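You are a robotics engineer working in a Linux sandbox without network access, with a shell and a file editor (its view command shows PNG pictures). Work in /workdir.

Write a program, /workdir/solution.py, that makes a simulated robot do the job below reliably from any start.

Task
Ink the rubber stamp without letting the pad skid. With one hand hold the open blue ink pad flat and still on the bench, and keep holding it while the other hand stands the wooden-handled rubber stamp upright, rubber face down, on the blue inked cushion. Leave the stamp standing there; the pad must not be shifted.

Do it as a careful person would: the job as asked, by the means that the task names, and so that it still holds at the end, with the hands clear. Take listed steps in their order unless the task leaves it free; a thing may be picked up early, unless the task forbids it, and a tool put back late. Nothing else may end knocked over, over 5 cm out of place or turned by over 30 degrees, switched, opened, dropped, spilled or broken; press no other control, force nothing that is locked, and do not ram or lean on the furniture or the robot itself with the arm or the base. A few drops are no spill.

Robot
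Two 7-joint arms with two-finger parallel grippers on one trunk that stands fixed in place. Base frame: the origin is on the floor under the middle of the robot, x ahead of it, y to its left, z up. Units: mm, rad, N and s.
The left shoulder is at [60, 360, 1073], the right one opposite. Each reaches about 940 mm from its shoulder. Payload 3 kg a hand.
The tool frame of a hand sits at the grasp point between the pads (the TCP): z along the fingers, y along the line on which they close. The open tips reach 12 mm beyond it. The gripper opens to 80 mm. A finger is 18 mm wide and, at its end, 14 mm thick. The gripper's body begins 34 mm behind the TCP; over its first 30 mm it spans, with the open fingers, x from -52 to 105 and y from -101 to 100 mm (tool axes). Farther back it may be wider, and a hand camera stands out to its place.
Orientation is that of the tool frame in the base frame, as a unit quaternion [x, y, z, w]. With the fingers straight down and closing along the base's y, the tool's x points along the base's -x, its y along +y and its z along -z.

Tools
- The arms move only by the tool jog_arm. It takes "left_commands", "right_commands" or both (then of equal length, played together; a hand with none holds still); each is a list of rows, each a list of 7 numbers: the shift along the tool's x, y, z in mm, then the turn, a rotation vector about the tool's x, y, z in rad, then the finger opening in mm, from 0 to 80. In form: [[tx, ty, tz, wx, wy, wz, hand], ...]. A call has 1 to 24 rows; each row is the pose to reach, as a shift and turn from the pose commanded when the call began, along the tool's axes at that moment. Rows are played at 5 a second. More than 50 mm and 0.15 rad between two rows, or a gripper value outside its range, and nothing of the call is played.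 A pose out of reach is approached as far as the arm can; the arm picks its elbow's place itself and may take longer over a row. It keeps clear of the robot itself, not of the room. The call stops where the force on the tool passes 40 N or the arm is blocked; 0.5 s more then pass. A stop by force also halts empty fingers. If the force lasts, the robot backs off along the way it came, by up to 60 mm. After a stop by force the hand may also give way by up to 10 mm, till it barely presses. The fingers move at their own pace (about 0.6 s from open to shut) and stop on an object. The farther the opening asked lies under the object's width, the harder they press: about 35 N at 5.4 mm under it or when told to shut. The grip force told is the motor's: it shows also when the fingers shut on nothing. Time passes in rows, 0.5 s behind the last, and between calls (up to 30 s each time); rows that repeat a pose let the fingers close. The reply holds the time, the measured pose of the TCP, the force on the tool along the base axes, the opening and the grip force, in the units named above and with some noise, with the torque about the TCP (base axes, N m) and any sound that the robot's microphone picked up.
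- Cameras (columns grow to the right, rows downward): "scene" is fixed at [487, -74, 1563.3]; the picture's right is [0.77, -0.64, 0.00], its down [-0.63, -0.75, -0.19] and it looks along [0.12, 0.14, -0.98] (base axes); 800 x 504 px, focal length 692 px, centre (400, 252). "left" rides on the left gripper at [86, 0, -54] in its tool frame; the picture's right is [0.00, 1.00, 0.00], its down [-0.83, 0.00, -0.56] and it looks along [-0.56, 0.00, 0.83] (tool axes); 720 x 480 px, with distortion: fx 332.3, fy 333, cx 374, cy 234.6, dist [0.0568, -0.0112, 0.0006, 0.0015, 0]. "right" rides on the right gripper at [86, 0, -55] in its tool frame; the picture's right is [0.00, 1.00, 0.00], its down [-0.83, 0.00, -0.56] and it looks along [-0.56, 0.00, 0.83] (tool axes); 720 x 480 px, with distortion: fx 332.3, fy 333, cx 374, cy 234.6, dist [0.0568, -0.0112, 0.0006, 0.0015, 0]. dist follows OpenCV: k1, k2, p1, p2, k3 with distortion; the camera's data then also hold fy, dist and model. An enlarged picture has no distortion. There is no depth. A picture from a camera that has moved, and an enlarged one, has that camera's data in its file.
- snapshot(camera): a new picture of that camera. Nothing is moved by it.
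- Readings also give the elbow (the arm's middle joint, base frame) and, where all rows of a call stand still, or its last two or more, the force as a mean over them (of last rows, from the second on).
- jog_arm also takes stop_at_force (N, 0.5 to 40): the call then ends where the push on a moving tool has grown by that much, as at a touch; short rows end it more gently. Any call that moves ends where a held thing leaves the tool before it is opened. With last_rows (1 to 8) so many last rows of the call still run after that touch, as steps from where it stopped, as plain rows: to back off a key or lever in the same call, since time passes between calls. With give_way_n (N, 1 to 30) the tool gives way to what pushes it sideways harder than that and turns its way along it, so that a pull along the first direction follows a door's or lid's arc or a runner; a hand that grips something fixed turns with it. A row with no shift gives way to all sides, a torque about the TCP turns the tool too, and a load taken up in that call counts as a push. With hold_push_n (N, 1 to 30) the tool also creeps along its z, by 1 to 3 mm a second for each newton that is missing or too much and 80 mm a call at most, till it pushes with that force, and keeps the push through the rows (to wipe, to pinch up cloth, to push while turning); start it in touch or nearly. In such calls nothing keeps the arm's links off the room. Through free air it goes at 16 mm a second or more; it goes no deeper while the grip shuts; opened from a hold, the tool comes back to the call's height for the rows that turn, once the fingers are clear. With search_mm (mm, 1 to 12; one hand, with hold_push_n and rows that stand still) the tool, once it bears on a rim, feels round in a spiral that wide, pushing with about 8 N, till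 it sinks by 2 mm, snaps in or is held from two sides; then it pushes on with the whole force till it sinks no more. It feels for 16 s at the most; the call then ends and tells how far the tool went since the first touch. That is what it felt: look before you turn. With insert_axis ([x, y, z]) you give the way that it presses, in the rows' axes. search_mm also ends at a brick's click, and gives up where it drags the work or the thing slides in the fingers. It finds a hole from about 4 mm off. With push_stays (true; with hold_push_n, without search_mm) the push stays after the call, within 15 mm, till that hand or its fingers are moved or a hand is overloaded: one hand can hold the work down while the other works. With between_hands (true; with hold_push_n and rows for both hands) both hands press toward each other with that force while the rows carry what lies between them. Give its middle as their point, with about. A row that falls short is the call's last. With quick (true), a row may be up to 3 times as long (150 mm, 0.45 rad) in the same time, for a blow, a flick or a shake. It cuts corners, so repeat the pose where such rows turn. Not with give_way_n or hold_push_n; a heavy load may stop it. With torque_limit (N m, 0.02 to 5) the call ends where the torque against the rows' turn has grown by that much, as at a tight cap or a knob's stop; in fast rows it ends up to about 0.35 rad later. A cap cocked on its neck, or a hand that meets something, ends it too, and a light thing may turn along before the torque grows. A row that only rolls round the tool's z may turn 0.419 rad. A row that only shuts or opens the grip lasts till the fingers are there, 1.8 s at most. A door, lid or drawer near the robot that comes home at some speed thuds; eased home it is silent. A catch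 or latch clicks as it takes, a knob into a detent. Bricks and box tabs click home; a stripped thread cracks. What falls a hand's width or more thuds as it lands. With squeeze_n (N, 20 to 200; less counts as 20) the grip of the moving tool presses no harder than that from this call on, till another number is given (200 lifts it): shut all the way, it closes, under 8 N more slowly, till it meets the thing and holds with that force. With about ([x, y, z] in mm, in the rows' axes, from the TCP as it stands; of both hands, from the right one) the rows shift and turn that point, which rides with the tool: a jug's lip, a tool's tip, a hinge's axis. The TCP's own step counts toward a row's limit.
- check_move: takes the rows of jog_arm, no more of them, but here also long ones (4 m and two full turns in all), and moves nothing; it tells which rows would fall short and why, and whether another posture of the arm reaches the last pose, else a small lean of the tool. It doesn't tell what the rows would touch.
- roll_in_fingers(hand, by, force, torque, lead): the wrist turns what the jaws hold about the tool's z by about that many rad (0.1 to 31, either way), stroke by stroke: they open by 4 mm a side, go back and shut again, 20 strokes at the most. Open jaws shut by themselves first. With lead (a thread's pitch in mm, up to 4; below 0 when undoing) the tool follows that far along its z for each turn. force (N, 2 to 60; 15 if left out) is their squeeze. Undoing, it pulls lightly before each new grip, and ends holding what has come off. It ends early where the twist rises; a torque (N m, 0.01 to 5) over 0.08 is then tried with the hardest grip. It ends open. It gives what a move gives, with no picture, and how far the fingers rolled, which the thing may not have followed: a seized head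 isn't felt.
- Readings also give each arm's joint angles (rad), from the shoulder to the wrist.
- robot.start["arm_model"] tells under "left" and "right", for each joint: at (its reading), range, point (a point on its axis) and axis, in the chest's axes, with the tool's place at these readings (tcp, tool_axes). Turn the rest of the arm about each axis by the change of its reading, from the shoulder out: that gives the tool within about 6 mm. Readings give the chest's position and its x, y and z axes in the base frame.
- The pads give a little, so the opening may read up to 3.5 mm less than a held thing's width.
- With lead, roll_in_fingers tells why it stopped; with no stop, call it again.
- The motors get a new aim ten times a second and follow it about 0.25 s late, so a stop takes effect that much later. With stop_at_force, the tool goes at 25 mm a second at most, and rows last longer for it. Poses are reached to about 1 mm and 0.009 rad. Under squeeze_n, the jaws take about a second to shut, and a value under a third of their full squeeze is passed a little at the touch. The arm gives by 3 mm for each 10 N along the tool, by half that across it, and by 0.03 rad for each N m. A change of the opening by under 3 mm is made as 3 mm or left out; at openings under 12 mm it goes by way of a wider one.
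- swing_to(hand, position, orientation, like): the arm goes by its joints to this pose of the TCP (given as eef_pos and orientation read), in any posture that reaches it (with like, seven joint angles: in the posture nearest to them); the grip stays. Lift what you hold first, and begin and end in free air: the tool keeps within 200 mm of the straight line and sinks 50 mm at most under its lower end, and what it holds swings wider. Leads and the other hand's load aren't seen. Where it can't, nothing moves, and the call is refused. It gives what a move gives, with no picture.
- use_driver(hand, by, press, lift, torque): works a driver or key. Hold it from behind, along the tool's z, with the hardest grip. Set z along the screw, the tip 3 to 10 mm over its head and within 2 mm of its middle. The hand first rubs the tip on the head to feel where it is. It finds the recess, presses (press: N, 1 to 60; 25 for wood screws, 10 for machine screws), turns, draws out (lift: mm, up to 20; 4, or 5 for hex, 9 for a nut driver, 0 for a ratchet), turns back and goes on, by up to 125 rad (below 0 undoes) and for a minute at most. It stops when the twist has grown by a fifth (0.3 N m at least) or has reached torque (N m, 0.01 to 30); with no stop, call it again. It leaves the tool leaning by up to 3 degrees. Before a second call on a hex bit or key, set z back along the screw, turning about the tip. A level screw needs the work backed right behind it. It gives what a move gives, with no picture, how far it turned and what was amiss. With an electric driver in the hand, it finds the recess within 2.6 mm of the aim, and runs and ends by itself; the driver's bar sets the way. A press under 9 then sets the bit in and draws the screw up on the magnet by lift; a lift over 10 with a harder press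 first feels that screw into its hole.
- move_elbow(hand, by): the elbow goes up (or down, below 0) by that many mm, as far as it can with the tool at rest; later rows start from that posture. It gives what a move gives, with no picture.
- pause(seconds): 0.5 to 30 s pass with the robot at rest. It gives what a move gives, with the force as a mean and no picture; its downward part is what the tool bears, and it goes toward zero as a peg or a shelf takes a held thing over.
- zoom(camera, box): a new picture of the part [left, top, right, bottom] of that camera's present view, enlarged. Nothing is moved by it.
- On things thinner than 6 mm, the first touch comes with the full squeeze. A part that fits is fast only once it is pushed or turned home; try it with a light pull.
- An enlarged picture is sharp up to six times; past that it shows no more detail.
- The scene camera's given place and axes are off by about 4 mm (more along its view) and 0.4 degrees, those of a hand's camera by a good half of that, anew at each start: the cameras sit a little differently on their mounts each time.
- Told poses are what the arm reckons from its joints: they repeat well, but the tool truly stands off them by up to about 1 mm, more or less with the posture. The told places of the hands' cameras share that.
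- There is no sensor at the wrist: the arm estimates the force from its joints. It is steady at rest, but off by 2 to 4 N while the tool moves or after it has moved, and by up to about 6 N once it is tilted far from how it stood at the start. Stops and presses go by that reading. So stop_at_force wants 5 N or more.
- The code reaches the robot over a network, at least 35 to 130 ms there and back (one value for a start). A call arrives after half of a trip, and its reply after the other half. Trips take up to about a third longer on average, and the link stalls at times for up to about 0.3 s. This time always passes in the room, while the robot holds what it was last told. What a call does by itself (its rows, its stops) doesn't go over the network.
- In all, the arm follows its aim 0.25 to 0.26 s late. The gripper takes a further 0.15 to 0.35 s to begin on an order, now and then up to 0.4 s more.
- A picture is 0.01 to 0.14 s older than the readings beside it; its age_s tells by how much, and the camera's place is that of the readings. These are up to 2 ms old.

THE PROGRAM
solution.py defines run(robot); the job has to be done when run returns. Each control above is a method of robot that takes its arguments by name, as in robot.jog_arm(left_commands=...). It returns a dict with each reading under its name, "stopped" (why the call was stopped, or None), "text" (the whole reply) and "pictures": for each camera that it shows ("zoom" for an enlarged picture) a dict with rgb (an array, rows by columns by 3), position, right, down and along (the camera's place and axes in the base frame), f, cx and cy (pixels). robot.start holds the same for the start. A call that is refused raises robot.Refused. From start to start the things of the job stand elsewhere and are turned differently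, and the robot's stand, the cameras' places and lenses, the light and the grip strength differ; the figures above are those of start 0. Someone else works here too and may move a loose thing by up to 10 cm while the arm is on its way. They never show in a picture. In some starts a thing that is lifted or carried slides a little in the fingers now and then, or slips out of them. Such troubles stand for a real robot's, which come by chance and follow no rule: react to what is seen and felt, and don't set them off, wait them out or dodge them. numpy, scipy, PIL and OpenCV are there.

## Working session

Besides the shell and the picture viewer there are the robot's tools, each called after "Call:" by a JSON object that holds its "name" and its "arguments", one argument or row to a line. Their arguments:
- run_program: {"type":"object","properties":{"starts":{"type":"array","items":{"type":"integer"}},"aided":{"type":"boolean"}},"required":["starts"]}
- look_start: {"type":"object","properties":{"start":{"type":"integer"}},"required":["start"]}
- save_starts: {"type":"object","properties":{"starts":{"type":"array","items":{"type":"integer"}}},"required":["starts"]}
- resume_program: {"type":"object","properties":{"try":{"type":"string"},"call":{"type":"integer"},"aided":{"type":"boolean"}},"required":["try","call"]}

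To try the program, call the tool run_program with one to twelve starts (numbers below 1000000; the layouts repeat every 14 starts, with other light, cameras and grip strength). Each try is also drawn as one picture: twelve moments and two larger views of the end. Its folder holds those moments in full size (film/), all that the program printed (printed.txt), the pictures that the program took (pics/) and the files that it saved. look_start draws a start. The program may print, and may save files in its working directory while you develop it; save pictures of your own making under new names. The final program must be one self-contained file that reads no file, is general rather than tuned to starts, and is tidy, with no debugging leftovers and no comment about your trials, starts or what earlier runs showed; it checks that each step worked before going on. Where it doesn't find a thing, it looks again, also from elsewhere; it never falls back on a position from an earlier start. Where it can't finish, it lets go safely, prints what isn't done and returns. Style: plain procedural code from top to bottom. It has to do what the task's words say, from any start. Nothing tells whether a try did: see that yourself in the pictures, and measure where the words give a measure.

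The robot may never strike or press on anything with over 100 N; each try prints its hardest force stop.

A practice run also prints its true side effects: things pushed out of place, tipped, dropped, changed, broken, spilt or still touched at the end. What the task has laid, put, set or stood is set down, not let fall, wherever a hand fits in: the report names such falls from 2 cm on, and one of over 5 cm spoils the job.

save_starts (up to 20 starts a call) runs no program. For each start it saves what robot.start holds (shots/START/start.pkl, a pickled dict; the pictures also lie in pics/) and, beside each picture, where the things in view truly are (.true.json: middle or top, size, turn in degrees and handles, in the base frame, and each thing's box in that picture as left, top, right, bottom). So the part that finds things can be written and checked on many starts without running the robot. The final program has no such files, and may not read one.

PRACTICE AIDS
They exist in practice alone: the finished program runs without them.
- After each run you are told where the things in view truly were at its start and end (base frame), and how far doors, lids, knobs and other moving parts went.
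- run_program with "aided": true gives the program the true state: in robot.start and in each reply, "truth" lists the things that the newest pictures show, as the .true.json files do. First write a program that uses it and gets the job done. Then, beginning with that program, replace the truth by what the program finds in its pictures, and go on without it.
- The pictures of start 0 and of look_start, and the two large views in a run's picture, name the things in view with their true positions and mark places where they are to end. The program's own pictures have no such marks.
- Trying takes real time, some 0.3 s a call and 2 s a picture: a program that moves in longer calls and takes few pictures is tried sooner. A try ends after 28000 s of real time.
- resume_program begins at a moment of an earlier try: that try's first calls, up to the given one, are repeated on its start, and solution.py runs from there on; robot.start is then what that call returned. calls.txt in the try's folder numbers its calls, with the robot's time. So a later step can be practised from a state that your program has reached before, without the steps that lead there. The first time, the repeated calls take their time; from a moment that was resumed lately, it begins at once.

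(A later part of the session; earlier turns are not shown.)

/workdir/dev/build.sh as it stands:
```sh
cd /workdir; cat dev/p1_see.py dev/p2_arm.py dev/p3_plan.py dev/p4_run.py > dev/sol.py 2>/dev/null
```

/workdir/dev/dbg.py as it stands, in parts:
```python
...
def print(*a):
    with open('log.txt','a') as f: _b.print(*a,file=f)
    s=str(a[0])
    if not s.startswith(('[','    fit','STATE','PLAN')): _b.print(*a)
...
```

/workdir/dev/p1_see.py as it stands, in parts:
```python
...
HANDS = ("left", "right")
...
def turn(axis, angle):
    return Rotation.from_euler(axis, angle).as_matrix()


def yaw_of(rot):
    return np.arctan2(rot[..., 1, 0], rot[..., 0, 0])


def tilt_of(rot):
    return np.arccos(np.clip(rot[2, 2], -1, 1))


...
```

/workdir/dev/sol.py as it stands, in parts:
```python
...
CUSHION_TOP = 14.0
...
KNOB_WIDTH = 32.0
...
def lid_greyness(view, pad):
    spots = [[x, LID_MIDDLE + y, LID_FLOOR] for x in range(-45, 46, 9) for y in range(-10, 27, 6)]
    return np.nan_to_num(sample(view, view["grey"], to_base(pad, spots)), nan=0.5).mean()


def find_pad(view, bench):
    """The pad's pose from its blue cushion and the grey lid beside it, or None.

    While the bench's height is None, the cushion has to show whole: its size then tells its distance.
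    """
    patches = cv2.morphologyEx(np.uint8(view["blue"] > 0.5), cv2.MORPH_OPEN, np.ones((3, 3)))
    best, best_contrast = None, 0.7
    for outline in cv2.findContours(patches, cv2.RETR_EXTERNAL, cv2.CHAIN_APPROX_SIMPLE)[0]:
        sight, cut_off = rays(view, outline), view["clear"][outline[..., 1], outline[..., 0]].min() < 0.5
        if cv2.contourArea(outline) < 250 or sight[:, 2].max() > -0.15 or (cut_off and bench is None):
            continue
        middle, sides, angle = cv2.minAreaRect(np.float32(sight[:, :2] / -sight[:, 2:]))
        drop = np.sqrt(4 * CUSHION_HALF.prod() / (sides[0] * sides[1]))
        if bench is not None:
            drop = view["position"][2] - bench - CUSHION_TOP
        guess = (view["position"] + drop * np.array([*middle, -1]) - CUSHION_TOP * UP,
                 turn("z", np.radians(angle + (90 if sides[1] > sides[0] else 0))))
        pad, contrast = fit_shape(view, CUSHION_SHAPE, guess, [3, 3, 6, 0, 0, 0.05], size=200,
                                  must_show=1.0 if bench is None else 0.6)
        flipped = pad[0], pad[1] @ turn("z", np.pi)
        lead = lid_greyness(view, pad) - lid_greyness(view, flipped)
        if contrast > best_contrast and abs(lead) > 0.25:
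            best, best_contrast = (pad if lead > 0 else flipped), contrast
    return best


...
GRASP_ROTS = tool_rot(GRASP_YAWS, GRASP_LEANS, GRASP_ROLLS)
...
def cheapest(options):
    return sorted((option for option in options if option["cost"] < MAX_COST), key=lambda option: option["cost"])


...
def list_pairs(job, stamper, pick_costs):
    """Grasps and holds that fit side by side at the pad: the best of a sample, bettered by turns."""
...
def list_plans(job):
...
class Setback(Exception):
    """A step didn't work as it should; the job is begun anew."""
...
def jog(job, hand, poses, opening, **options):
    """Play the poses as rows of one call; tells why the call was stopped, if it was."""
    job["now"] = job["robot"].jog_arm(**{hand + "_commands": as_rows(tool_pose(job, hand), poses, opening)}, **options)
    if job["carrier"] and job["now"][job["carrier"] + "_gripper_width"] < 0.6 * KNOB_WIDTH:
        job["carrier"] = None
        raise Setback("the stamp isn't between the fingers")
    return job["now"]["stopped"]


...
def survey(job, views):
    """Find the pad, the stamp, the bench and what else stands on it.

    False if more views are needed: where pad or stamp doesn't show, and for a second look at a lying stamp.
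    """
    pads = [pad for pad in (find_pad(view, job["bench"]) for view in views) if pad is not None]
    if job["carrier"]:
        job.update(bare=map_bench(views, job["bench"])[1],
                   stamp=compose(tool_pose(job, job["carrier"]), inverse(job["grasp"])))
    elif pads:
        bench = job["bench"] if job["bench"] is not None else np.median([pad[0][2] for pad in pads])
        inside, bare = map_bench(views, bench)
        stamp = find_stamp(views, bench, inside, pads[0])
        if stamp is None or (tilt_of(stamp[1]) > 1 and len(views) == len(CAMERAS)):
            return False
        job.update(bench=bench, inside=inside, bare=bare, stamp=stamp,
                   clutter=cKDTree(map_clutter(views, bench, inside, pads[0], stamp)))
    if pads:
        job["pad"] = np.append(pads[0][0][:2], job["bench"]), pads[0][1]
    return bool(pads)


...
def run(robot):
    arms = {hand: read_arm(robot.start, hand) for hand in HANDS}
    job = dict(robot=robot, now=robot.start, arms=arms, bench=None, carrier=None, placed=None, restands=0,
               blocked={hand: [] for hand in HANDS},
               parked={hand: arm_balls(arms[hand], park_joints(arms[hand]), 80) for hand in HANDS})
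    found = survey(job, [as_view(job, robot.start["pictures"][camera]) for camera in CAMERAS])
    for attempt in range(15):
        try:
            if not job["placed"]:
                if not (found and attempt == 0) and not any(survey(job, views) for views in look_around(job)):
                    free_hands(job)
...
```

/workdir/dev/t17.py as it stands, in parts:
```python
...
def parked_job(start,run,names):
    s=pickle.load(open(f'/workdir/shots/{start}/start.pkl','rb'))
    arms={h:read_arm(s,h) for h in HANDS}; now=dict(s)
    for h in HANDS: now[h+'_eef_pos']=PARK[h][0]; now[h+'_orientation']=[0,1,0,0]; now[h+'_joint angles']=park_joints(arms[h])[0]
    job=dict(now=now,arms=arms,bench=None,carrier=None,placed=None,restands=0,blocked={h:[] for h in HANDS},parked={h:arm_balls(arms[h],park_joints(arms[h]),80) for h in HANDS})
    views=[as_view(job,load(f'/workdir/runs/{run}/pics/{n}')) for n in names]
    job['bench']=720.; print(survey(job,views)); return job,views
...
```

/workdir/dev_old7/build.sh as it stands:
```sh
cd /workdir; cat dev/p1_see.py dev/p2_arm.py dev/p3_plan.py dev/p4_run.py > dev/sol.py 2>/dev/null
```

```bash
cd /workdir; cat dev/dbg.py; grep -l "left the tool" runs/*/log.txt | wc -l; grep -h -A1 "left the tool" runs/0[23]*/log.txt runs/04*/log.txt | cut -c1-260 | head -80
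```

```text
# ---- development wrappers
_T={}
import builtins as _b
def print(*a):
    with open('log.txt','a') as f: _b.print(*a,file=f)
    s=str(a[0])
    if not s.startswith(('[','    fit','STATE','PLAN')): _b.print(*a)
np.set_printoptions(suppress=True)
def _truth():
    t=_T.get('truth') or []
    st=[a for a in t if a['name']=='rubber stamp']; top=[a for a in t if a['name']=='ink pad' and 'top' in a]
    return (st[0] if st else None),(top[0] if top else None)
class _Proxy:
    def __init__(s,r): s.r=r; s.start=r.start; s.Refused=r.Refused; s.n=0; _T['truth']=r.start.get('truth')
    def __getattr__(s,name):
        f=getattr(s.r,name)
        def g(**kw):
            r=f(**kw); s.n+=1
            if r.get('truth') and r.get('pictures'): _T['truth']=r['truth']
            if name=='check_move': print(f'[{s.n}] check:',r['text'][:300])
            elif name in('jog_arm','pause','swing_to','move_elbow'):
                hs=[h for h in HANDS if h+'_commands' in kw or kw.get('hand')==h] or HANDS
                o={k:v for k,v in kw.items() if 'commands' not in k and k not in('insert_axis','position','orientation','like')}
                for h in hs: print(f"[{s.n}] {r['time']:.1f} {h[0]} n{len(kw.get(h+'_commands',[]))} {r[h+'_eef_pos']} F{r[h+'_wrist_force']} w{r[h+'_gripper_width']} g{r[h+'_grip_force']} q{np.round(r[h+'_joint angles'],1).tolist()}".replace(', ',' '),o or '',(r['stopped'] or '')[:75], ('| other F%s press %s'%(r[other(h)+'_wrist_force'],r.get(other(h)+'_still pressing with')) if r.get(other(h)+'_still pressing with') else ''), {k:v for k,v in r.items() if 'sound' in k or 'heard' in k} or '')
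            return r
        return g
_look=look
def look(job,camera):
    v=_look(job,camera); v['name']=camera; v['truth']=_T.get('truth'); return v
_fit=fit_shape
def fit_shape(view,shape,pose,free,*a,**k):
    p,c=_fit(view,shape,pose,free,*a,**k); colour=shape['colour']
    if k.get('size',0)>=150:
        if view.get('truth'): _T['truth']=view['truth']
        st,top=_truth(); e=''
        if colour=='wood':
            if st: e='err %s yaw %.0f true tilt %s'%((to_base(p,[0,0,39])-st['centre']).round(1),(np.degrees(yaw_of(p[1]))-st['yaw']+90)%180-90,st['tilt'])
        else:
            e='sight %.2f '%cushion_in_sight(view,pose)
            if top: e+='err %s yaw %.1f'%((p[0]+14*UP-top['top']).round(1),(np.degrees(yaw_of(p[1]))-top['yaw']+90)%180-90)
        _T['n']=_T.get('n',0)+1
        print('    fit%02d'%_T['n'],view.get('name',''),colour,p[0].round(1),'yaw %.0f tilt %.1f c %.2f'%(np.degrees(yaw_of(p[1])),np.degrees(tilt_of(p[1])),c),'moved',(p[0]-pose[0]).round(1),e)
        im=view['rgb'].copy()
        for part in shape['parts']: cv2.polylines(im,[cv2.convexHull(np.int32(project(view,to_base(p,part))*16))],True,(255,0,255),1,cv2.LINE_AA,4)
        cv2.imwrite('fit%02d.jpg'%_T['n'],im[...,::-1])
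    return p,c
_choose=choose_plan
def choose_plan(job):
    P=_choose(job); A=lambda h,R:np.degrees(tool_angles(h,R)).round()
    print('STATE pad',job['pad'][0].round(),round(np.degrees(yaw_of(job['pad'][1]))),'stamp',job['stamp'][0].round(),'tilt',round(np.degrees(tilt_of(job['stamp'][1]))),'carrier',job['carrier'])
    if P is None: print('PLAN none'); return P
    if 'hold' not in P:
        S=P['stamper']; print('PLAN restand',S,'cost %.0f'%P['cost'],'pick',A(S,job['stamp'][1]@P['grasp'][1]),'set',A(S,P['goal'][1]@P['grasp'][1]),'at',P['goal'][0].round()); return P
    S,H=P['stamper'],P['holder']
    print('PLAN',S,'cost %.0f'%P['cost'],'pick',A(S,job['stamp'][1]@P['grasp'][1]),'set',A(S,job['pad'][1]@P['goal'][1]@P['grasp'][1]),'hold',A(H,job['pad'][1]@P['hold'][1]),P['hold'][0].round(),'goal',P['goal'][0],'aside',P['aside'].round(),'bench %.1f'%job['bench'])
    return P
_run=run
def run(robot): _run(_Proxy(robot))
MODE=None
_ink=ink_stamp
def ink_stamp(job,plan):
    if MODE in('drop','lay') and not _T.get('dropped'):
        _T['dropped']=1; h=plan['stamper']
        rng=np.random.default_rng(int(abs(job['pad'][0][0]*1000))%10000)
        pick_up_stamp(job,h,plan['grasp'])
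        down = compose(compose(job["pad"], plan["goal"]), plan["grasp"]); wait=shifted(down,plan['aside']+16*UP)
        for _ in range(200):
            P,R=between(h,tool_pose(job,h),wait,[rng.uniform(.2,1)]); st=compose((P[0],R[0]),inverse(job['grasp']))
            R0=R[0]
            if MODE=='lay': R0=turn('z',rng.uniform(-1.2,1.2))@R0; st=compose((P[0],R0),inverse(job['grasp']))
            a=rng.choice([0,np.pi])+rng.uniform(-.3,.3); ax=st[1]@[np.cos(a),np.sin(a),0]
            R2=Rotation.from_rotvec(ax*(0.6 if MODE=='drop' else 0.95)).as_matrix()@R0
            P2=P[0]-(25*UP if MODE=='lay' else 0)
            if judge(job,h,P2[None],R2[None],80)[0][0]<60 and abs(R2[2,1])<0.6: break
        move(job,h,[(P[0],R0),(P[0],R2),(P2,R2)],0,step=24)
        job['carrier']=None; set_fingers(job,h,80)
        raise Setback('test drop')
    return _ink(job,plan)
_low=lower_to_touch
def lower_to_touch(job,hand,level,**k):
    if MODE=='over' and hand==job['carrier'] and not _T.get('dropped'):
        _T['dropped']=1; job['carrier']=None; set_fingers(job,hand,RELEASE_OPENING); raise Setback('test drop')
    return _low(job,hand,level,**k)

_cp=check_pad
_rv=read_view
def read_view(picture,balls):
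    v=_rv(picture,balls); v['raw']=(picture,balls); return v
def check_pad(job,hand,*a,**k):
    import pickle,sys
    if _T.get('dump',DUMP):
        out=[]
        for cam in (hand,other(hand),'scene'):
            v=look(job,cam); p,b=v['raw']; p=dict(p); p['rgb']=cv2.imencode('.png',p['rgb'],[cv2.IMWRITE_PNG_COMPRESSION,1])[1]; out.append((cam,p,b))
        _T['k']=_T.get('k',0)+1
        pickle.dump(dict(views=out,pad=job['pad'],truth=_truth(),caller=sys._getframe(1).f_code.co_name),open('chk%02d.pkl'%_T['k'],'wb'))
    return _cp(job,hand,*a,**k)
DUMP=False
31
[43] 148.4 l n13 [677.5 126.6 786.8] F[-0.2 3.3 1.5] w0.0 g23.1 q[0.4 0.7 -0.1 1.7 0.1 0.7 -0.6]  stopped in row 8 (left hand): the held thing left the tool; the commanded p  
Setback: the stamp isn't between the fingers
--
[59] 204.8 l n24 [688.4 40.8 806.8] F[0.2 1.6 -1.0] w0.0 g22.4 q[0.4 1.0 -0.3 1.3 1.2 1.4 0.8]  stopped in row 24 (left hand): the held thing left the tool; the commanded   
Setback: the stamp isn't between the fingers
--
[33] 363.1 l n14 [680.7 26.5 815.0] F[-0.1 2.1 -1.6] w0.0 g22.9 q[0.2 0.9 0.3 1.4 0.1 1.0 -2.0]  stopped in row 14 (left hand): the held thing left the tool; the commanded   
Setback: the stamp isn't between the fingers
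--
[49] 417.5 l n19 [689.7 209.3 807.3] F[2.1 0.4 2.7] w0.0 g22.4 q[1.2 1.1 -0.9 1.8 -0.7 0.7 -0.7]  stopped in row 16 (left hand): the held thing left the tool; the commanded   
Setback: the stamp isn't between the fingers
--
[64] 457.0 l n4 [663.5 205.4 814.4] F[0.5 3.1 -1.4] w0.0 g20.6 q[0.0 0.6 0.2 2.0 0.5 0.5 -1.7]  stopped in row 4 (left hand): the held thing left the tool; the commanded p  
Setback: the stamp isn't between the fingers
--
[50] 92.5 l n16 [761.3 56.1 809.5] F[0.0 0.3 -0.3] w0.0 g29.4 q[0.0 1.0 0.4 1.4 -0.1 0.6 -1.1]  stopped in row 8 (left hand): the held thing left the tool; the commanded p  
Setback: the stamp isn't between the fingers
--
[12] 32.9 r n11 [439.7 -432.8 1039.1] F[-0.2 -0.5 1.3] w80.0 g0.0 q[-0.0 -0.5 -0.2 2.6 -0.1 1.0 -0.1]  stopped in row 1 (left hand): the held thing left the tool; the commanded p  
[13] 33.7 r n1 [429.5 -450.4 1050.4] F[2.0 0.9 1.1] w80.0 g0.0 q[-0.1 -0.5 -0.2 2.6 -0.1 1.0 -0.2]    
--
[82] 227.5 r n17 [700.5 -61.5 879.1] F[0.3 -0.9 1.8] w79.9 g0.1 q[0.3 0.6 0.1 1.7 0.0 0.6 -0.5]  stopped in row 15 (left hand): the held thing left the tool; the commanded   
[83] 230.8 r n14 [428.9 -449.7 1048.9] F[-0.7 -0.6 0.7] w79.9 g0.1 q[-0.1 -0.5 -0.2 2.6 -0.1 1.0 -0.2]    
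--
[9] 30.3 r n4 [595.9 233.8 809.8] F[-0.6 2.5 -2.0] w19.2 g1.3 q[0.3 1.1 0.6 1.5 -0.2 0.2 -0.7]  stopped in row 4 (right hand): the held thing left the tool; the commanded   
[10] 36.8 r n24 [642.9 153.6 808.8] F[-0.9 0.9 -1.3] w0.0 g15.7 q[0.5 1.0 0.2 1.4 0.7 0.5 0.1]    
--
[35] 113.5 l n5 [668.4 200.5 776.3] F[-0.5 2.5 -1.5] w0.0 g28.5 q[0.2 1.1 0.2 1.1 -0.3 1.6 -0.2]  stopped in row 4 (left hand): the held thing left the tool; the commanded p  
Setback: the stamp isn't between the fingers
--
[70] 211.4 l n24 [766.7 174.5 794.4] F[2.1 1.3 -1.3] w0.0 g29.7 q[0.2 1.2 0.3 0.9 -0.5 1.4 -0.8]  stopped in row 9 (left hand): the held thing left the tool; the commanded p  
Setback: the stamp isn't between the fingers
--
[91] 266.1 l n14 [779.6 -27.2 799.6] F[0.5 1.2 2.1] w0.0 g29.7 q[0.0 1.2 0.5 1.4 -0.4 -0.1 -0.3] {'stop_at_force': 5} stopped in row 6 (left hand): the held thing left the tool; the commanded p  
Setback: the stamp isn't between the fingers
--
[106] 312.7 l n21 [721.7 93.4 786.3] F[1.4 0.7 1.6] w0.0 g29.6 q[0.3 0.8 0.1 1.6 -0.1 0.5 -0.2]  stopped in row 5 (left hand): the held thing left the tool; the commanded p  
Setback: the stamp isn't between the fingers
--
[48] 142.0 r n17 [750.5 -130.0 818.6] F[-1.0 0.3 0.7] w0.0 g32.7 q[-0.4 1.1 0.9 1.6 -0.8 0.6 -1.4]  stopped in row 14 (right hand): the held thing left the tool; the commanded  
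Setback: the stamp isn't between the fingers
--
[147] 660.0 l n5 [590.4 -151.6 772.8] F[-2.7 -1.5 -1.9] w0.0 g17.7 q[0.8 1.0 0.0 1.4 -1.0 0.8 -0.8]  stopped in row 3 (left hand): the held thing left the tool; the commanded p  
Setback: the stamp isn't between the fingers
--
[65] 195.7 l n18 [629.1 -103.4 764.9] F[2.6 1.0 1.2] w0.0 g32.2 q[0.0 1.1 0.7 1.6 0.4 0.4 -1.5]  stopped in row 10 (left hand): the held thing left the tool; the commanded   
Setback: the stamp isn't between the fingers
--
[123] 407.7 r n24 [721.8 43.7 784.9] F[0.7 0.2 0.1] w0.0 g32.9 q[0.3 1.0 0.3 1.3 -1.1 0.7 -1.6]  stopped in row 5 (right hand): the held thing left the tool; the commanded   
Setback: the stamp isn't between the fingers
--
[10] 28.4 r n24 [737.2 61.5 811.8] F[2.3 1.5 -0.8] w0.0 g20.5 q[0.3 1.0 0.2 1.5 -0.6 0.0 0.4]  stopped in row 5 (right hand): the held thing left the tool; the commanded   
Setback: the stamp isn't between the fingers
--
[25] 94.0 l n5 [670.4 153.2 789.5] F[1.1 2.0 -1.4] w0.0 g24.6 q[0.4 0.8 -0.0 1.7 0.0 0.9 -2.5]  stopped in row 5 (left hand): the held thing left the tool; the commanded p  
Setback: the stamp isn't between the fingers
--
[45] 159.7 l n2 [690.5 34.5 807.1] F[1.9 0.1 -1.0] w0.0 g19.8 q[0.4 1.1 -0.2 1.2 1.4 1.5 0.7]  stopped in row 2 (left hand): the held thing left the tool; the commanded p  
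Setback: the stamp isn't between the fingers
--
[11] 34.5 l n11 [735.8 152.5 810.0] F[-2.3 0.6 0.7] w0.0 g28.3 q[-0.2 0.9 0.5 1.8 0.2 0.4 -2.5]  stopped in row 9 (left hand): the held thing left the tool; the commanded p  
Setback: the stamp isn't between the fingers
--
[10] 30.3 r n15 [706.7 52.1 807.7] F[3.4 1.4 -1.5] w0.0 g27.6 q[-0.1 1.2 0.8 1.4 0.1 0.6 -1.7]  stopped in row 12 (right hand): the held thing left the tool; the commanded  
Setback: the stamp isn't between the fingers
--
[59] 183.2 l n19 [720.5 178.0 809.2] F[0.3 1.2 -1.3] w19.9 g0.0 q[0.8 0.9 -0.3 1.6 -1.3 1.0 -0.6]  stopped in row 19 (left hand): the held thing left the tool; the commanded   
    fit20 left wood [715.2 174.  748. ] yaw 148 tilt 1.7 c 0.97 moved [-5.9 -6.5 -2.5] err [ 0.9 -1.2 28. ] yaw 1 true tilt 0
--
[10] 32.2 r n16 [712.9 8.3 809.9] F[0.1 0.9 0.9] w0.0 g32.7 q[0.2 1.0 0.4 1.3 -0.2 0.9 -1.3]  stopped in row 7 (right hand): the held thing left the tool; the commanded   
Setback: the stamp isn't between the fingers
--
[9] 27.8 r n4 [646.3 143.6 809.9] F[1.3 0.2 -1.1] w0.0 g27.2 q[0.3 1.1 0.5 1.2 -0.1 0.8 -1.3]  stopped in row 4 (right hand): the held thing left the tool; the commanded   
Setback: the stamp isn't between the fingers
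--
[43] 86.0 l n4 [746.2 28.8 822.3] F[0.6 1.5 0.7] w0.0 g25.9 q[1.0 1.1 -0.7 1.4 0.3 0.6 0.9]  stopped in row 4 (left hand): the held thing left the tool; the commanded p  
Setback: the stamp isn't between the fingers
--
[73] 142.3 r n14 [742.8 37.1 763.4] F[-1.2 -0.6 3.6] w0.0 g26.6 q[0.4 1.2 0.2 1.0 -0.5 0.9 -1.3] {'stop_at_force': 5} stopped in row 6 (right hand): the held thing left the tool; the commanded   
Setback: the stamp isn't between the fingers
```

```bash
cd /workdir; grep -E -B2 -A4 " w(29|30|31|32)\.[0-9] g[0-4]\.[0-9] " runs/027_start123/log.txt runs/040_start230/log.txt | cut -c1-260 | head -60; cat dev/t20.py
```

```text
runs/027_start123/log.txt-[9] 26.4 l n3 [739.8 345.4 779.8] F[-0.7 -1.5 0.0] w30.1 g25.5 q[0.0 0.8 0.0 1.9 0.0 0.1 -0.1]    
runs/027_start123/log.txt-[10] 27.8 l n4 [739.3 345.4 811.9] F[-0.7 -2.5 -2.4] w30.1 g25.6 q[0.0 0.7 0.0 1.9 0.0 0.2 -0.1]    
runs/027_start123/log.txt:[11] 31.9 l n18 [683.9 72.3 812.9] F[-1.0 2.3 -1.7] w30.8 g1.7 q[-0.2 1.0 0.7 1.6 -0.4 0.9 -1.6]    
runs/027_start123/log.txt-[12] 32.9 r n11 [439.7 -432.8 1039.1] F[-0.2 -0.5 1.3] w80.0 g0.0 q[-0.0 -0.5 -0.2 2.6 -0.1 1.0 -0.1]  stopped in row 1 (left hand): the held thing left the tool; the commanded p  
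runs/027_start123/log.txt-[13] 33.7 r n1 [429.5 -450.4 1050.4] F[2.0 0.9 1.1] w80.0 g0.0 q[-0.1 -0.5 -0.2 2.6 -0.1 1.0 -0.2]    
runs/027_start123/log.txt-Setback: the stamp isn't between the fingers
runs/027_start123/log.txt-[14] 35.5 l n6 [682.9 73.9 937.4] F[0.3 0.9 -1.3] w0.0 g20.3 q[-0.3 0.8 0.9 1.6 -0.3 1.1 -1.6]    
--
runs/040_start230/log.txt-[23] 53.5 l n1 [834.1 160.6 778.9] F[0.0 -0.8 0.2] w80.0 g0.1 q[0.1 1.3 0.3 0.8 0.1 1.0 -1.6] {'stop_at_force': 9}   
runs/040_start230/log.txt-[24] 55.3 l n3 [834.5 160.6 780.1] F[0.6 -0.8 1.4] w30.2 g34.2 q[0.1 1.3 0.3 0.8 0.1 1.0 -1.6]    
runs/040_start230/log.txt:[25] 56.7 l n4 [834.2 160.6 811.9] F[-0.6 -1.5 0.5] w31.5 g0.4 q[0.0 1.2 0.3 0.9 0.1 1.0 -1.5]    
runs/040_start230/log.txt-[26] 58.7 l n7 [708.9 61.0 812.3] F[0.9 -1.3 -0.5] w29.6 g34.3 q[0.1 0.9 0.4 1.4 0.0 1.0 -1.9]    
runs/040_start230/log.txt-[27] 61.9 r n13 [615.3 -86.4 862.0] F[-0.7 -0.8 -1.6] w80.0 g0.0 q[0.5 0.4 -0.0 2.1 -0.8 0.3 1.2]    
runs/040_start230/log.txt-    fit11 right blue [715.6 -56.4 718.8] yaw 85 tilt 0.0 c 0.96 moved [ 6.9  3.7 -0.2] sight 0.59 err [-0.4  1.6 -1.2] yaw 0.1
runs/040_start230/log.txt-[29] 63.4 r n3 [622.8 -81.4 781.5] F[-2.3 0.1 -1.4] w80.0 g0.0 q[0.6 0.7 -0.2 2.0 -0.9 0.1 1.4]    
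--
runs/040_start230/log.txt-[167] 447.5 l n1 [732.5 61.3 778.9] F[0.8 -3.6 0.0] w80.0 g0.1 q[-0.0 1.0 0.5 1.4 0.4 0.7 -1.8] {'stop_at_force': 9}   
runs/040_start230/log.txt-[168] 449.7 l n3 [732.5 61.4 778.9] F[0.9 -3.9 -0.1] w30.1 g34.0 q[-0.0 1.0 0.5 1.4 0.4 0.7 -1.8]    
runs/040_start230/log.txt:[169] 451.1 l n4 [732.2 60.9 811.8] F[0.9 -3.5 0.0] w30.7 g0.1 q[-0.1 1.0 0.5 1.5 0.4 0.7 -1.8]    
runs/040_start230/log.txt-[170] 451.7 l n1 [733.8 61.3 810.4] F[0.6 -4.1 -0.1] w0.0 g26.7 q[-0.1 1.0 0.5 1.5 0.4 0.7 -1.8]  stopped in row 1 (left hand): the held thing left the tool; the commanded p  
runs/040_start230/log.txt-Setback: the stamp isn't between the fingers
runs/040_start230/log.txt-[171] 453.5 l n6 [733.8 61.2 935.6] F[1.0 -2.1 -0.9] w0.0 g26.0 q[-0.1 0.8 0.5 1.5 0.4 0.9 -1.7]    
runs/040_start230/log.txt-[172] 458.3 l n20 [429.1 448.9 1050.4] F[0.8 -0.4 1.0] w80.0 g0.0 q[-0.5 -0.5 0.2 2.6 0.1 1.0 -0.3]    
from t17 import *
job,views=parked_job(241,'040_start241',['022_scene','023_left','024_right'])
views+=[as_view(job,load('/workdir/runs/040_start241/pics/028_right'))]
pad=(np.array([676,-134,720.]),turn('z',np.radians(-64)))
inside,bare=map_bench(views,720.)
for i,v in enumerate(views):
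    print(i,find_pad(v,720.) is not None,lid_greyness(v,pad),lid_greyness(v,(pad[0],pad[1]@turn('z',np.pi))))
    for st in list_stamps(v,720.,inside,pad):
        print(i,to_base(st,[0,0,39]).round(),round(np.degrees(yaw_of(st[1]))),round(np.degrees(tilt_of(st[1]))),[round(match_stamp(w,st)[1],2) for w in views])
st=(np.array([751,-103,724.]),turn('z',np.radians(-48))); print([round(match_stamp(w,st)[1],2) for w in views])
tiles=[]
for v in (views[0],views[2],views[3]):
    u,w=project(v,[720,-110,736]).astype(int); 
    for im in (v['rgb'],np.uint8(255*np.dstack([v['wood'],v['green'],v['blue']]))):
        im=cv2.copyMakeBorder(im,120,120,120,120,0); tiles.append(cv2.resize(im[w+10:w+230,u+10:u+230],(400,400)))
Image.fromarray(np.vstack([np.hstack(tiles[0::2]),np.hstack(tiles[1::2])])).save('/workdir/pics/a.png')
```

```bash
cd /workdir; cp -r dev dev_old8; python - <<'E'
import re
def sub(f,a,b):
    s=open(f).read(); assert s.count(a)==1,(f,a,s.count(a)); open(f,'w').write(s.replace(a,b))
sub('dev/p4_run.py','''    if job["carrier"] and job["now"][job["carrier"] + "_gripper_width"] < 0.6 * KNOB_WIDTH:
        job["carrier"] = None
        raise Setback("the stamp isn't between the fingers")
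    return job["now"]["stopped"]
''','''    stopped, carrier = job["now"]["stopped"], job["carrier"]
    if carrier and ("left the tool" in str(stopped) or job["now"][carrier + "_gripper_width"] < 0.7 * KNOB_WIDTH):
        job["carrier"] = None
        raise Setback("the stamp isn't between the fingers")
    return stopped
''')
sub('dev/p1_see.py','''def find_pad(view, bench):
    """The pad's pose from its blue cushion and the grey lid beside it, or None.

    While the bench's height is None, the cushion has to show whole: its size then tells its distance.
    """
''','''def find_pad(view, last_seen):
    """The pad's pose from its blue cushion and the grey lid beside it, or None.

    The pose last_seen gives the bench's height, and the lid's side where the lid is hidden.
    While it is None, the cushion has to show whole: its size then tells its distance.
    """
''')
sub('dev/p1_see.py','(cut_off and bench is None)','(cut_off and not last_seen)')
sub('dev/p1_see.py','''        if bench is not None:
            drop = view["position"][2] - bench - CUSHION_TOP
''','''        if last_seen:
            drop = view["position"][2] - last_seen[0][2] - CUSHION_TOP
''')
sub('dev/p1_see.py','must_show=1.0 if bench is None else 0.6)','must_show=0.6 if last_seen else 1.0)')
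sub('dev/p1_see.py','''        lead = lid_greyness(view, pad) - lid_greyness(view, flipped)
''','''        lead = lid_greyness(view, pad) - lid_greyness(view, flipped)
        if last_seen:
            lead += 0.4 * pad[1][:, 1] @ last_seen[1][:, 1]
''')
sub('dev/p4_run.py','find_pad(view, job["bench"])','find_pad(view, job["pad"])')
sub('dev/p4_run.py','''arms=arms, bench=None, carrier=None, placed=None, restands=0,''','''arms=arms, bench=None, pad=None, carrier=None, placed=None, restands=0,''')
E
sh dev/build.sh; awk 'length>120' dev/sol.py; cat dev/t17.py | head -40
```

```text
from common import *
A=lambda h,R:np.degrees(tool_angles(h,R)).round()
def parked_job(start,run,names):
    s=pickle.load(open(f'/workdir/shots/{start}/start.pkl','rb'))
    arms={h:read_arm(s,h) for h in HANDS}; now=dict(s)
    for h in HANDS: now[h+'_eef_pos']=PARK[h][0]; now[h+'_orientation']=[0,1,0,0]; now[h+'_joint angles']=park_joints(arms[h])[0]
    job=dict(now=now,arms=arms,bench=None,carrier=None,placed=None,restands=0,blocked={h:[] for h in HANDS},parked={h:arm_balls(arms[h],park_joints(arms[h]),80) for h in HANDS})
    views=[as_view(job,load(f'/workdir/runs/{run}/pics/{n}')) for n in names]
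    job['bench']=720.; print(survey(job,views)); return job,views
if __name__=='__main__':
    job,views=parked_job(112,'026_start112',['017_scene','018_left','019_right'])
    print(job['stamp'][0])
    def show(o):
        S=o['stamper']; pk=compose(job['stamp'],o['grasp']); c,b=judge(job,S,pk[0][None],pk[1][None],80)
        room=(job['clutter'].query(b[0,:,:3])[0]-b[0,:,3]); print(S,'hold' in o,round(o['cost']),A(S,pk[1]),'pickcost',c.round(),'room',room.min().round(),b[0,room.argmin()].round(),'goal',o['goal'][0].round(),tilt_of(o['goal'][1]).round(1))
    for o in list_plans(job)[:4]: show(o)
    pairs = cheapest(pair for hand in HANDS for pair in list_pairs(job, hand, np.zeros(len(GRASP_ROTS))))
    for o in list_restands(job,pairs[0]): show(o)
    im=cv2.resize(views[0]['rgb'],None,fx=2,fy=2)
    for (u,v),z in zip((2*project(views[0],job['clutter'].data)).astype(int),job['clutter'].data[:,2]): cv2.circle(im,(u,v),1,(255,int(min(255,(z-720)*2)),255),-1)
    Image.fromarray(im[:600,:1000]).save('/workdir/pics/a.png')
    d=job['clutter'].data; print(d[np.linalg.norm(d[:,:2]-[870,60],axis=1)<35])
```

```bash
cd /workdir; python - <<'E'
def sub(f,a,b):
    s=open(f).read(); assert s.count(a)==1,(f,a,s.count(a)); open(f,'w').write(s.replace(a,b))
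sub('dev/p1_see.py','''        if last_seen:
            lead += 0.4''','''        if last_seen and np.linalg.norm(pad[0] - last_seen[0]) < 110:
            lead += 0.4''')
sub('dev/t17.py','def parked_job(start,run,names):','def parked_job(start,run,names,pad=None):')
sub('dev/t17.py',"bench=None,carrier","bench=None,pad=pad,carrier")
E
sh dev/build.sh; cat dev/common.py; cat > dev/t22.py <<'E'
from t17 import *
pad=(np.array([676,-134,720.]),turn('z',np.radians(-64)))
job,views=parked_job(241,'040_start241',['022_scene','023_left','024_right'],pad)
print(job['pad'][0],np.degrees(yaw_of(job['pad'][1])),job['stamp'][0],np.degrees(tilt_of(job['stamp'][1])))
for p in list_plans(job)[:3]: print(p['cost'],p['stamper'],p['hold'][0])
pairs = cheapest(pair for hand in HANDS for pair in list_pairs(job, hand, np.zeros(len(GRASP_ROTS))))
print(pairs[0]['cost'])
E
cd dev; python t22.py; grep -n STATE ../runs/040_start241/log.txt | head
```

```text
import sys,pickle,json,time; sys.path.insert(0,'/workdir/dev')
from sol import *
from PIL import Image
def load(p):
    cam={k:(np.array(v) if not isinstance(v,str) else v) for k,v in json.load(open(p+'.json')).items()}
    cam['rgb']=np.array(Image.open(p+'.png').convert('RGB')); return cam
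def shot(i):
    s=pickle.load(open(f'/workdir/shots/{i}/start.pkl','rb'))
    arms={h:read_arm(s,h) for h in HANDS}
    balls=np.vstack([arm_balls(arms[h],np.array([s[h+'_joint angles']]),80)[0] for h in HANDS])
    views=[read_view(s['pictures'][c],balls) for c in ('scene','left','right')]
    t=json.load(open(f'/workdir/shots/{i}/pics/000_scene.true.json'))['things']
    top=[a for a in t if a['name']=='ink pad' and 'top' in a][0]; st=[a for a in t if a['name']=='rubber stamp'][0]
    return s,arms,views,top,st
True
[ 679.67147833 -132.6496383   720.        ] -64.12302505013037 [ 746.62788933 -109.45146682  720.        ] 8.537736462515939e-07
62.48675100952844 right [-37.22693119  88.44041986  17.80970199]
62.876177074587375 right [-37.22693119  88.44041986  17.80970199]
65.60533285746138 right [-37.22693119  74.44041986  17.80970199]
22.746959525493146
4:STATE pad [ 679. -134.  712.] -64 stamp [680.  43. 712.] tilt 0 carrier None
```

```bash
cd /workdir; sh dev/build.sh; cp dev/sol.py solution.py; awk 'length>120' solution.py; wc -l solution.py; python - <<'E'
import ast,re
s=open('/workdir/solution.py').read(); t=ast.parse(s)
names=[n.name for n in t.body if isinstance(n,(ast.FunctionDef,ast.ClassDef))]
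for n in t.body:
    if isinstance(n,ast.Assign):
        for x in ast.walk(n.targets[0]):
            if isinstance(x,ast.Name): names.append(x.id)
for n in names:
    if len(re.findall(r'\b'+n+r'\b',s))<2: print('unused',n)
E
grep -n "open(\|print(" solution.py
```

```text
1076 solution.py
unused run
1066:                print("Done: the stamp stands on the cushion.")
1071:            print("Setback:", setback)
1075:        print("Setback:", setback)
1076:    print("Not done: the stamp has not been stood on the cushion of the held pad.")
```

Call:
{"name": "run_program", "arguments": {
  "starts": [124,125,126,127,128,129,130,131,132,133,134,135]
}}

```text
start 124: the program ran to its end; ended at 118 s after 49 calls; force stops 0; side effects: none; picture: runs/042_start124/film.png
truly, at the start (base frame, mm): ink pad middle [792.0, -76.0, 728.0], turned 86.0 degrees; rubber stamp middle [619.0, 197.0, 759.0], turned 3.0 degrees; ink pad top [828.0, -78.0, 734.0], turned 86.0 degrees; jug base middle [628.0, -522.0, 960.0], turned 78.0 degrees; marker pen middle [750.0, -260.0, 729.0], turned 0.0 degrees; based vacuum jug middle [633.0, -498.0, 841.0], turned 78.0 degrees; jug lid middle [629.0, -519.0, 729.0], turned to 0.0 degrees (shut 0.0, open 70.0)
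truly, at the end (base frame, mm): ink pad middle [793.0, -77.0, 728.0], turned 87.0 degrees; rubber stamp middle [829.0, -89.0, 773.0], turned 91.0 degrees; ink pad top [829.0, -79.0, 734.0], turned 87.0 degrees; jug base middle [628.0, -522.0, 960.0], turned 78.0 degrees; based vacuum jug middle [633.0, -498.0, 841.0], turned 78.0 degrees; jug lid middle [629.0, -519.0, 729.0], turned to 0.0 degrees (shut 0.0, open 70.0); socket wrench middle [638.0, -688.0, 756.0], turned -136.0 degrees
truly, parts that move: jug lid turns from 0 (shut) to 70 (open) degrees: 0 at the start, 0 to 0 on the way, 0 at the end
Setback: the stamp isn't between the fingers
Done: the stamp stands on the cushion.

start 125: the program ran to its end; ended at 78 s after 41 calls; force stops 0; side effects: none; picture: runs/042_start125/film.png
truly, at the start (base frame, mm): ink pad middle [714.0, -38.0, 728.0], turned 34.0 degrees; rubber stamp middle [725.0, 104.0, 759.0], turned 11.0 degrees; ink pad top [735.0, -68.0, 734.0], turned 34.0 degrees; based vacuum jug middle [733.0, -498.0, 841.0], turned 78.0 degrees; jug lid middle [729.0, -519.0, 729.0], turned to 0.0 degrees (shut 0.0, open 70.0); marker pen middle [850.0, -260.0, 729.0], turned 0.0 degrees
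truly, at the end (base frame, mm): ink pad middle [714.0, -39.0, 728.0], turned 34.0 degrees; rubber stamp middle [735.0, -69.0, 773.0], turned 32.0 degrees; ink pad top [734.0, -68.0, 734.0], turned 34.0 degrees; jug base middle [728.0, -522.0, 960.0], turned 78.0 degrees; based vacuum jug middle [733.0, -498.0, 841.0], turned 78.0 degrees; jug lid middle [729.0, -519.0, 729.0], turned to 0.0 degrees (shut 0.0, open 70.0)
truly, parts that move: jug lid turns from 0 (shut) to 70 (open) degrees: 0 at the start, 0 to 0 on the way, 0 at the end
Done: the stamp stands on the cushion.

start 126: the program ran to its end; ended at 104 s after 50 calls; force stops 0; side effects: none; picture: runs/042_start126/film.png
truly, at the start (base frame, mm): ink pad middle [605.0, 35.0, 728.0], turned 11.0 degrees; rubber stamp middle [762.0, 11.0, 759.0], turned 49.0 degrees; ink pad top [612.0, -1.0, 734.0], turned 11.0 degrees; jug base middle [628.0, -522.0, 960.0], turned 78.0 degrees; based vacuum jug middle [633.0, -498.0, 841.0], turned 78.0 degrees; marker pen middle [750.0, -260.0, 729.0], turned 0.0 degrees; jug lid middle [629.0, -519.0, 729.0], turned to 0.0 degrees (shut 0.0, open 70.0)
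truly, at the end (base frame, mm): ink pad middle [672.0, 79.0, 728.0], turned 18.0 degrees; rubber stamp middle [681.0, 45.0, 773.0], turned -162.0 degrees; ink pad top [683.0, 45.0, 734.0], turned 18.0 degrees; jug base middle [628.0, -522.0, 960.0], turned 78.0 degrees; based vacuum jug middle [633.0, -498.0, 841.0], turned 78.0 degrees; jug lid middle [629.0, -519.0, 729.0], turned to 0.0 degrees (shut 0.0, open 70.0); socket wrench middle [638.0, -688.0, 756.0], turned -136.0 degrees
truly, parts that move: jug lid turns from 0 (shut) to 70 (open) degrees: 0 at the start, 0 to 0 on the way, 0 at the end
Setback: the pad isn't where it was
Done: the stamp stands on the cushion.

start 127: the program ran to its end; ended at 77 s after 38 calls; force stops 0; side effects: none; picture: runs/042_start127/film.png
truly, at the start (base frame, mm): ink pad middle [715.0, 26.0, 728.0], turned 88.0 degrees; rubber stamp middle [726.0, 158.0, 759.0], turned 64.0 degrees; ink pad top [751.0, 25.0, 734.0], turned 88.0 degrees; marker pen middle [850.0, -260.0, 729.0], turned 0.0 degrees; based vacuum jug middle [733.0, -498.0, 841.0], turned 78.0 degrees
truly, at the end (base frame, mm): ink pad middle [715.0, 26.0, 728.0], turned 88.0 degrees; rubber stamp middle [753.0, 36.0, 773.0], turned 90.0 degrees; ink pad top [751.0, 25.0, 734.0], turned 88.0 degrees; jug base middle [728.0, -522.0, 960.0], turned 78.0 degrees; based vacuum jug middle [733.0, -498.0, 841.0], turned 78.0 degrees; jug lid middle [729.0, -519.0, 729.0], turned to 0.0 degrees (shut 0.0, open 70.0)
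truly, parts that move: jug lid turns from 0 (shut) to 70 (open) degrees: 0 at the start, 0 to 0 on the way, 0 at the end
Done: the stamp stands on the cushion.

start 128: the program ran to its end; ended at 134 s after 64 calls; force stops 0; side effects: none; picture: runs/042_start128/film.png
truly, at the start (base frame, mm): ink pad middle [790.0, -49.0, 728.0], turned -89.0 degrees; rubber stamp middle [706.0, 73.0, 759.0], turned -74.0 degrees; ink pad top [754.0, -50.0, 734.0], turned -89.0 degrees; marker pen middle [800.0, -310.0, 729.0], turned 0.0 degrees; based vacuum jug middle [683.0, -548.0, 841.0], turned 78.0 degrees; jug lid middle [679.0, -569.0, 729.0], turned to 0.0 degrees (shut 0.0, open 70.0)
truly, at the end (base frame, mm): ink pad middle [796.0, -116.0, 728.0], turned -87.0 degrees; rubber stamp middle [760.0, -114.0, 773.0], turned -81.0 degrees; ink pad top [760.0, -118.0, 734.0], turned -87.0 degrees; jug base middle [678.0, -572.0, 960.0], turned 78.0 degrees; based vacuum jug middle [683.0, -548.0, 841.0], turned 78.0 degrees; jug lid middle [679.0, -569.0, 729.0], turned to 0.0 degrees (shut 0.0, open 70.0)
truly, parts that move: jug lid turns from 0 (shut) to 70 (open) degrees: 0 at the start, 0 to 0 on the way, 0 at the end
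Setback: the stamp isn't between the fingers
Setback: the pad isn't where it was
Done: the stamp stands on the cushion.

start 129: the program ran to its end; ended at 79 s after 36 calls; force stops 0; side effects: none; picture: runs/042_start129/film.png
truly, at the start (base frame, mm): ink pad middle [709.0, -118.0, 728.0], turned -64.0 degrees; rubber stamp middle [678.0, 46.0, 759.0], turned -131.0 degrees; ink pad top [676.0, -134.0, 734.0], turned -64.0 degrees; based vacuum jug middle [683.0, -548.0, 841.0], turned 78.0 degrees; marker pen middle [800.0, -310.0, 729.0], turned 0.0 degrees; jug lid middle [679.0, -569.0, 729.0], turned to 0.0 degrees (shut 0.0, open 70.0)
truly, at the end (base frame, mm): ink pad middle [710.0, -118.0, 728.0], turned -64.0 degrees; rubber stamp middle [677.0, -134.0, 773.0], turned -64.0 degrees; ink pad top [678.0, -134.0, 734.0], turned -64.0 degrees; jug base middle [678.0, -572.0, 960.0], turned 78.0 degrees; based vacuum jug middle [683.0, -548.0, 841.0], turned 78.0 degrees; jug lid middle [679.0, -569.0, 729.0], turned to 0.0 degrees (shut 0.0, open 70.0)
truly, parts that move: jug lid turns from 0 (shut) to 70 (open) degrees: 0 at the start, 0 to 0 on the way, 0 at the end
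Done: the stamp stands on the cushion.

start 130: the program ran to its end; ended at 80 s after 38 calls; force stops 0; side effects: none; picture: runs/042_start130/film.png
truly, at the start (base frame, mm): ink pad middle [710.0, -72.0, 728.0], turned -23.0 degrees; rubber stamp middle [647.0, 147.0, 759.0], turned 170.0 degrees; ink pad top [696.0, -105.0, 734.0], turned -23.0 degrees; marker pen middle [750.0, -260.0, 729.0], turned 0.0 degrees; jug base middle [628.0, -522.0, 960.0], turned 78.0 degrees; based vacuum jug middle [633.0, -498.0, 841.0], turned 78.0 degrees; jug lid middle [629.0, -519.0, 729.0], turned to 0.0 degrees (shut 0.0, open 70.0); socket wrench middle [950.0, 60.0, 756.0], turned -10.0 degrees
truly, at the end (base frame, mm): ink pad middle [710.0, -73.0, 728.0], turned -23.0 degrees; rubber stamp middle [699.0, -103.0, 773.0], turned 156.0 degrees; ink pad top [696.0, -106.0, 734.0], turned -23.0 degrees; jug base middle [628.0, -522.0, 960.0], turned 78.0 degrees; based vacuum jug middle [633.0, -498.0, 841.0], turned 78.0 degrees; jug lid middle [629.0, -519.0, 729.0], turned to 0.0 degrees (shut 0.0, open 70.0); socket wrench middle [638.0, -688.0, 756.0], turned -136.0 degrees
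truly, parts that move: jug lid turns from 0 (shut) to 70 (open) degrees: 0 at the start, 0 to 0 on the way, 0 at the end
Done: the stamp stands on the cushion.

start 131: the program ran to its end; ended at 74 s after 39 calls; force stops 0; side effects: none; picture: runs/042_start131/film.png
truly, at the start (base frame, mm): ink pad middle [770.0, -71.0, 728.0], turned 113.0 degrees; rubber stamp middle [760.0, 218.0, 759.0], turned 158.0 degrees; ink pad top [803.0, -57.0, 734.0], turned 113.0 degrees; marker pen middle [800.0, -310.0, 729.0], turned 0.0 degrees; based vacuum jug middle [683.0, -548.0, 841.0], turned 78.0 degrees
truly, at the end (base frame, mm): ink pad middle [771.0, -71.0, 728.0], turned 113.0 degrees; rubber stamp middle [802.0, -49.0, 773.0], turned 111.0 degrees; ink pad top [804.0, -57.0, 734.0], turned 113.0 degrees; jug base middle [678.0, -572.0, 960.0], turned 78.0 degrees; based vacuum jug middle [683.0, -548.0, 841.0], turned 78.0 degrees; jug lid middle [679.0, -569.0, 729.0], turned to 0.0 degrees (shut 0.0, open 70.0)
truly, parts that move: jug lid turns from 0 (shut) to 70 (open) degrees: 0 at the start, 0 to 0 on the way, 0 at the end
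Done: the stamp stands on the cushion.

start 132: the program ran to its end; ended at 67 s after 38 calls; force stops 0; side effects: none; picture: runs/042_start132/film.png
truly, at the start (base frame, mm): ink pad middle [680.0, -55.0, 728.0], turned 85.0 degrees; rubber stamp middle [832.0, 172.0, 759.0], turned 108.0 degrees; ink pad top [716.0, -58.0, 734.0], turned 85.0 degrees; jug base middle [678.0, -472.0, 960.0], turned 78.0 degrees; based vacuum jug middle [683.0, -448.0, 841.0], turned 78.0 degrees; jug lid middle [679.0, -469.0, 729.0], turned to 0.0 degrees (shut 0.0, open 70.0); marker pen middle [800.0, -210.0, 729.0], turned 0.0 degrees; socket wrench middle [688.0, -638.0, 756.0], turned -136.0 degrees
truly, at the end (base frame, mm): ink pad middle [681.0, -55.0, 728.0], turned 85.0 degrees; rubber stamp middle [719.0, -49.0, 773.0], turned 86.0 degrees; ink pad top [717.0, -58.0, 734.0], turned 85.0 degrees; jug base middle [678.0, -472.0, 960.0], turned 78.0 degrees; based vacuum jug middle [683.0, -448.0, 841.0], turned 78.0 degrees; jug lid middle [679.0, -469.0, 729.0], turned to 0.0 degrees (shut 0.0, open 70.0); socket wrench middle [688.0, -638.0, 756.0], turned -136.0 degrees
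truly, parts that move: jug lid turns from 0 (shut) to 70 (open) degrees: 0 at the start, 0 to 0 on the way, 0 at the end; jug lid turns from 0 (shut) to 70 (open) degrees: 0 at the start, 0 to 0 on the way, 0 at the end; jug lid turns from 0 (shut) to 70 (open) degrees: 0 at the start, 0 to 0 on the way, 0 at the end
Done: the stamp stands on the cushion.

start 133: the program ran to its end; ended at 110 s after 53 calls; force stops 0; side effects: none; picture: runs/042_start133/film.png
truly, at the start (base frame, mm): ink pad middle [735.0, 54.0, 728.0], turned -137.0 degrees; rubber stamp middle [665.0, 294.0, 759.0], turned -148.0 degrees; ink pad top [710.0, 80.0, 734.0], turned -137.0 degrees; based vacuum jug middle [683.0, -498.0, 841.0], turned 78.0 degrees; socket wrench middle [688.0, -688.0, 756.0], turned -136.0 degrees; jug base middle [761.0, -850.0, 878.0], turned 80.0 degrees; jug base middle [761.0, -850.0, 860.0], turned -171.0 degrees; jug base middle [760.0, -850.0, 842.0], turned 35.0 degrees; jug base middle [761.0, -850.0, 824.0], turned 156.0 degrees; jug base middle [760.0, -850.0, 806.0], turned 62.0 degrees; jug base middle [760.0, -850.0, 788.0], turned -36.0 degrees; jug base middle [759.0, -850.0, 770.0], turned 9.0 degrees; jug base middle [760.0, -849.0, 752.0], turned 172.0 degrees; jug base middle [760.0, -850.0, 734.0], turned -157.0 degrees; jug base middle [676.0, -971.0, 770.0], turned 108.0 degrees; jug base middle [676.0, -972.0, 752.0], turned 62.0 degrees
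truly, at the end (base frame, mm): ink pad middle [692.0, 114.0, 728.0], turned -138.0 degrees; rubber stamp middle [666.0, 140.0, 773.0], turned -137.0 degrees; ink pad top [668.0, 140.0, 734.0], turned -138.0 degrees; jug base middle [678.0, -522.0, 960.0], turned 78.0 degrees; based vacuum jug middle [683.0, -498.0, 841.0], turned 78.0 degrees; jug lid middle [679.0, -519.0, 729.0], turned to 0.0 degrees (shut 0.0, open 70.0)
truly, parts that move: jug lid turns from 0 (shut) to 70 (open) degrees: 0 at the start, 0 to 0 on the way, 0 at the end
Setback: the pad isn't where it was
Done: the stamp stands on the cushion.

start 134: the program ran to its end; ended at 83 s after 41 calls; force stops 0; side effects: none; picture: runs/042_start134/film.png
truly, at the start (base frame, mm): ink pad middle [837.0, -14.0, 728.0], turned 21.0 degrees; rubber stamp middle [748.0, 164.0, 759.0], turned 130.0 degrees; ink pad top [850.0, -48.0, 734.0], turned 21.0 degrees; based vacuum jug middle [733.0, -498.0, 841.0], turned 78.0 degrees; marker pen middle [850.0, -260.0, 729.0], turned 0.0 degrees; jug lid middle [729.0, -519.0, 729.0], turned to 0.0 degrees (shut 0.0, open 70.0)
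truly, at the end (base frame, mm): ink pad middle [838.0, -15.0, 728.0], turned 21.0 degrees; rubber stamp middle [843.0, -50.0, 773.0], turned -159.0 degrees; ink pad top [851.0, -48.0, 734.0], turned 21.0 degrees; jug base middle [728.0, -522.0, 960.0], turned 78.0 degrees; based vacuum jug middle [733.0, -498.0, 841.0], turned 78.0 degrees; jug lid middle [729.0, -519.0, 729.0], turned to 0.0 degrees (shut 0.0, open 70.0)
truly, parts that move: jug lid turns from 0 (shut) to 70 (open) degrees: 0 at the start, 0 to 0 on the way, 0 at the end
Done: the stamp stands on the cushion.

start 135: the program ran to its end; ended at 77 s after 36 calls; force stops 0; side effects: none; picture: runs/042_start135/film.png
truly, at the start (base frame, mm): ink pad middle [729.0, -18.0, 728.0], turned 107.0 degrees; rubber stamp middle [681.0, 209.0, 759.0], turned 120.0 degrees; ink pad top [764.0, -7.0, 734.0], turned 107.0 degrees; marker pen middle [800.0, -260.0, 729.0], turned 0.0 degrees; based vacuum jug middle [683.0, -498.0, 841.0], turned 78.0 degrees
truly, at the end (base frame, mm): ink pad middle [729.0, -19.0, 728.0], turned 107.0 degrees; rubber stamp middle [760.0, 3.0, 773.0], turned 107.0 degrees; ink pad top [763.0, -8.0, 734.0], turned 107.0 degrees; jug base middle [678.0, -522.0, 960.0], turned 78.0 degrees; based vacuum jug middle [683.0, -498.0, 841.0], turned 78.0 degrees; jug lid middle [679.0, -519.0, 729.0], turned to 0.0 degrees (shut 0.0, open 70.0)
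truly, parts that move: jug lid turns from 0 (shut) to 70 (open) degrees: 0 at the start, 0 to 0 on the way, 0 at the end
Done: the stamp stands on the cushion.
```

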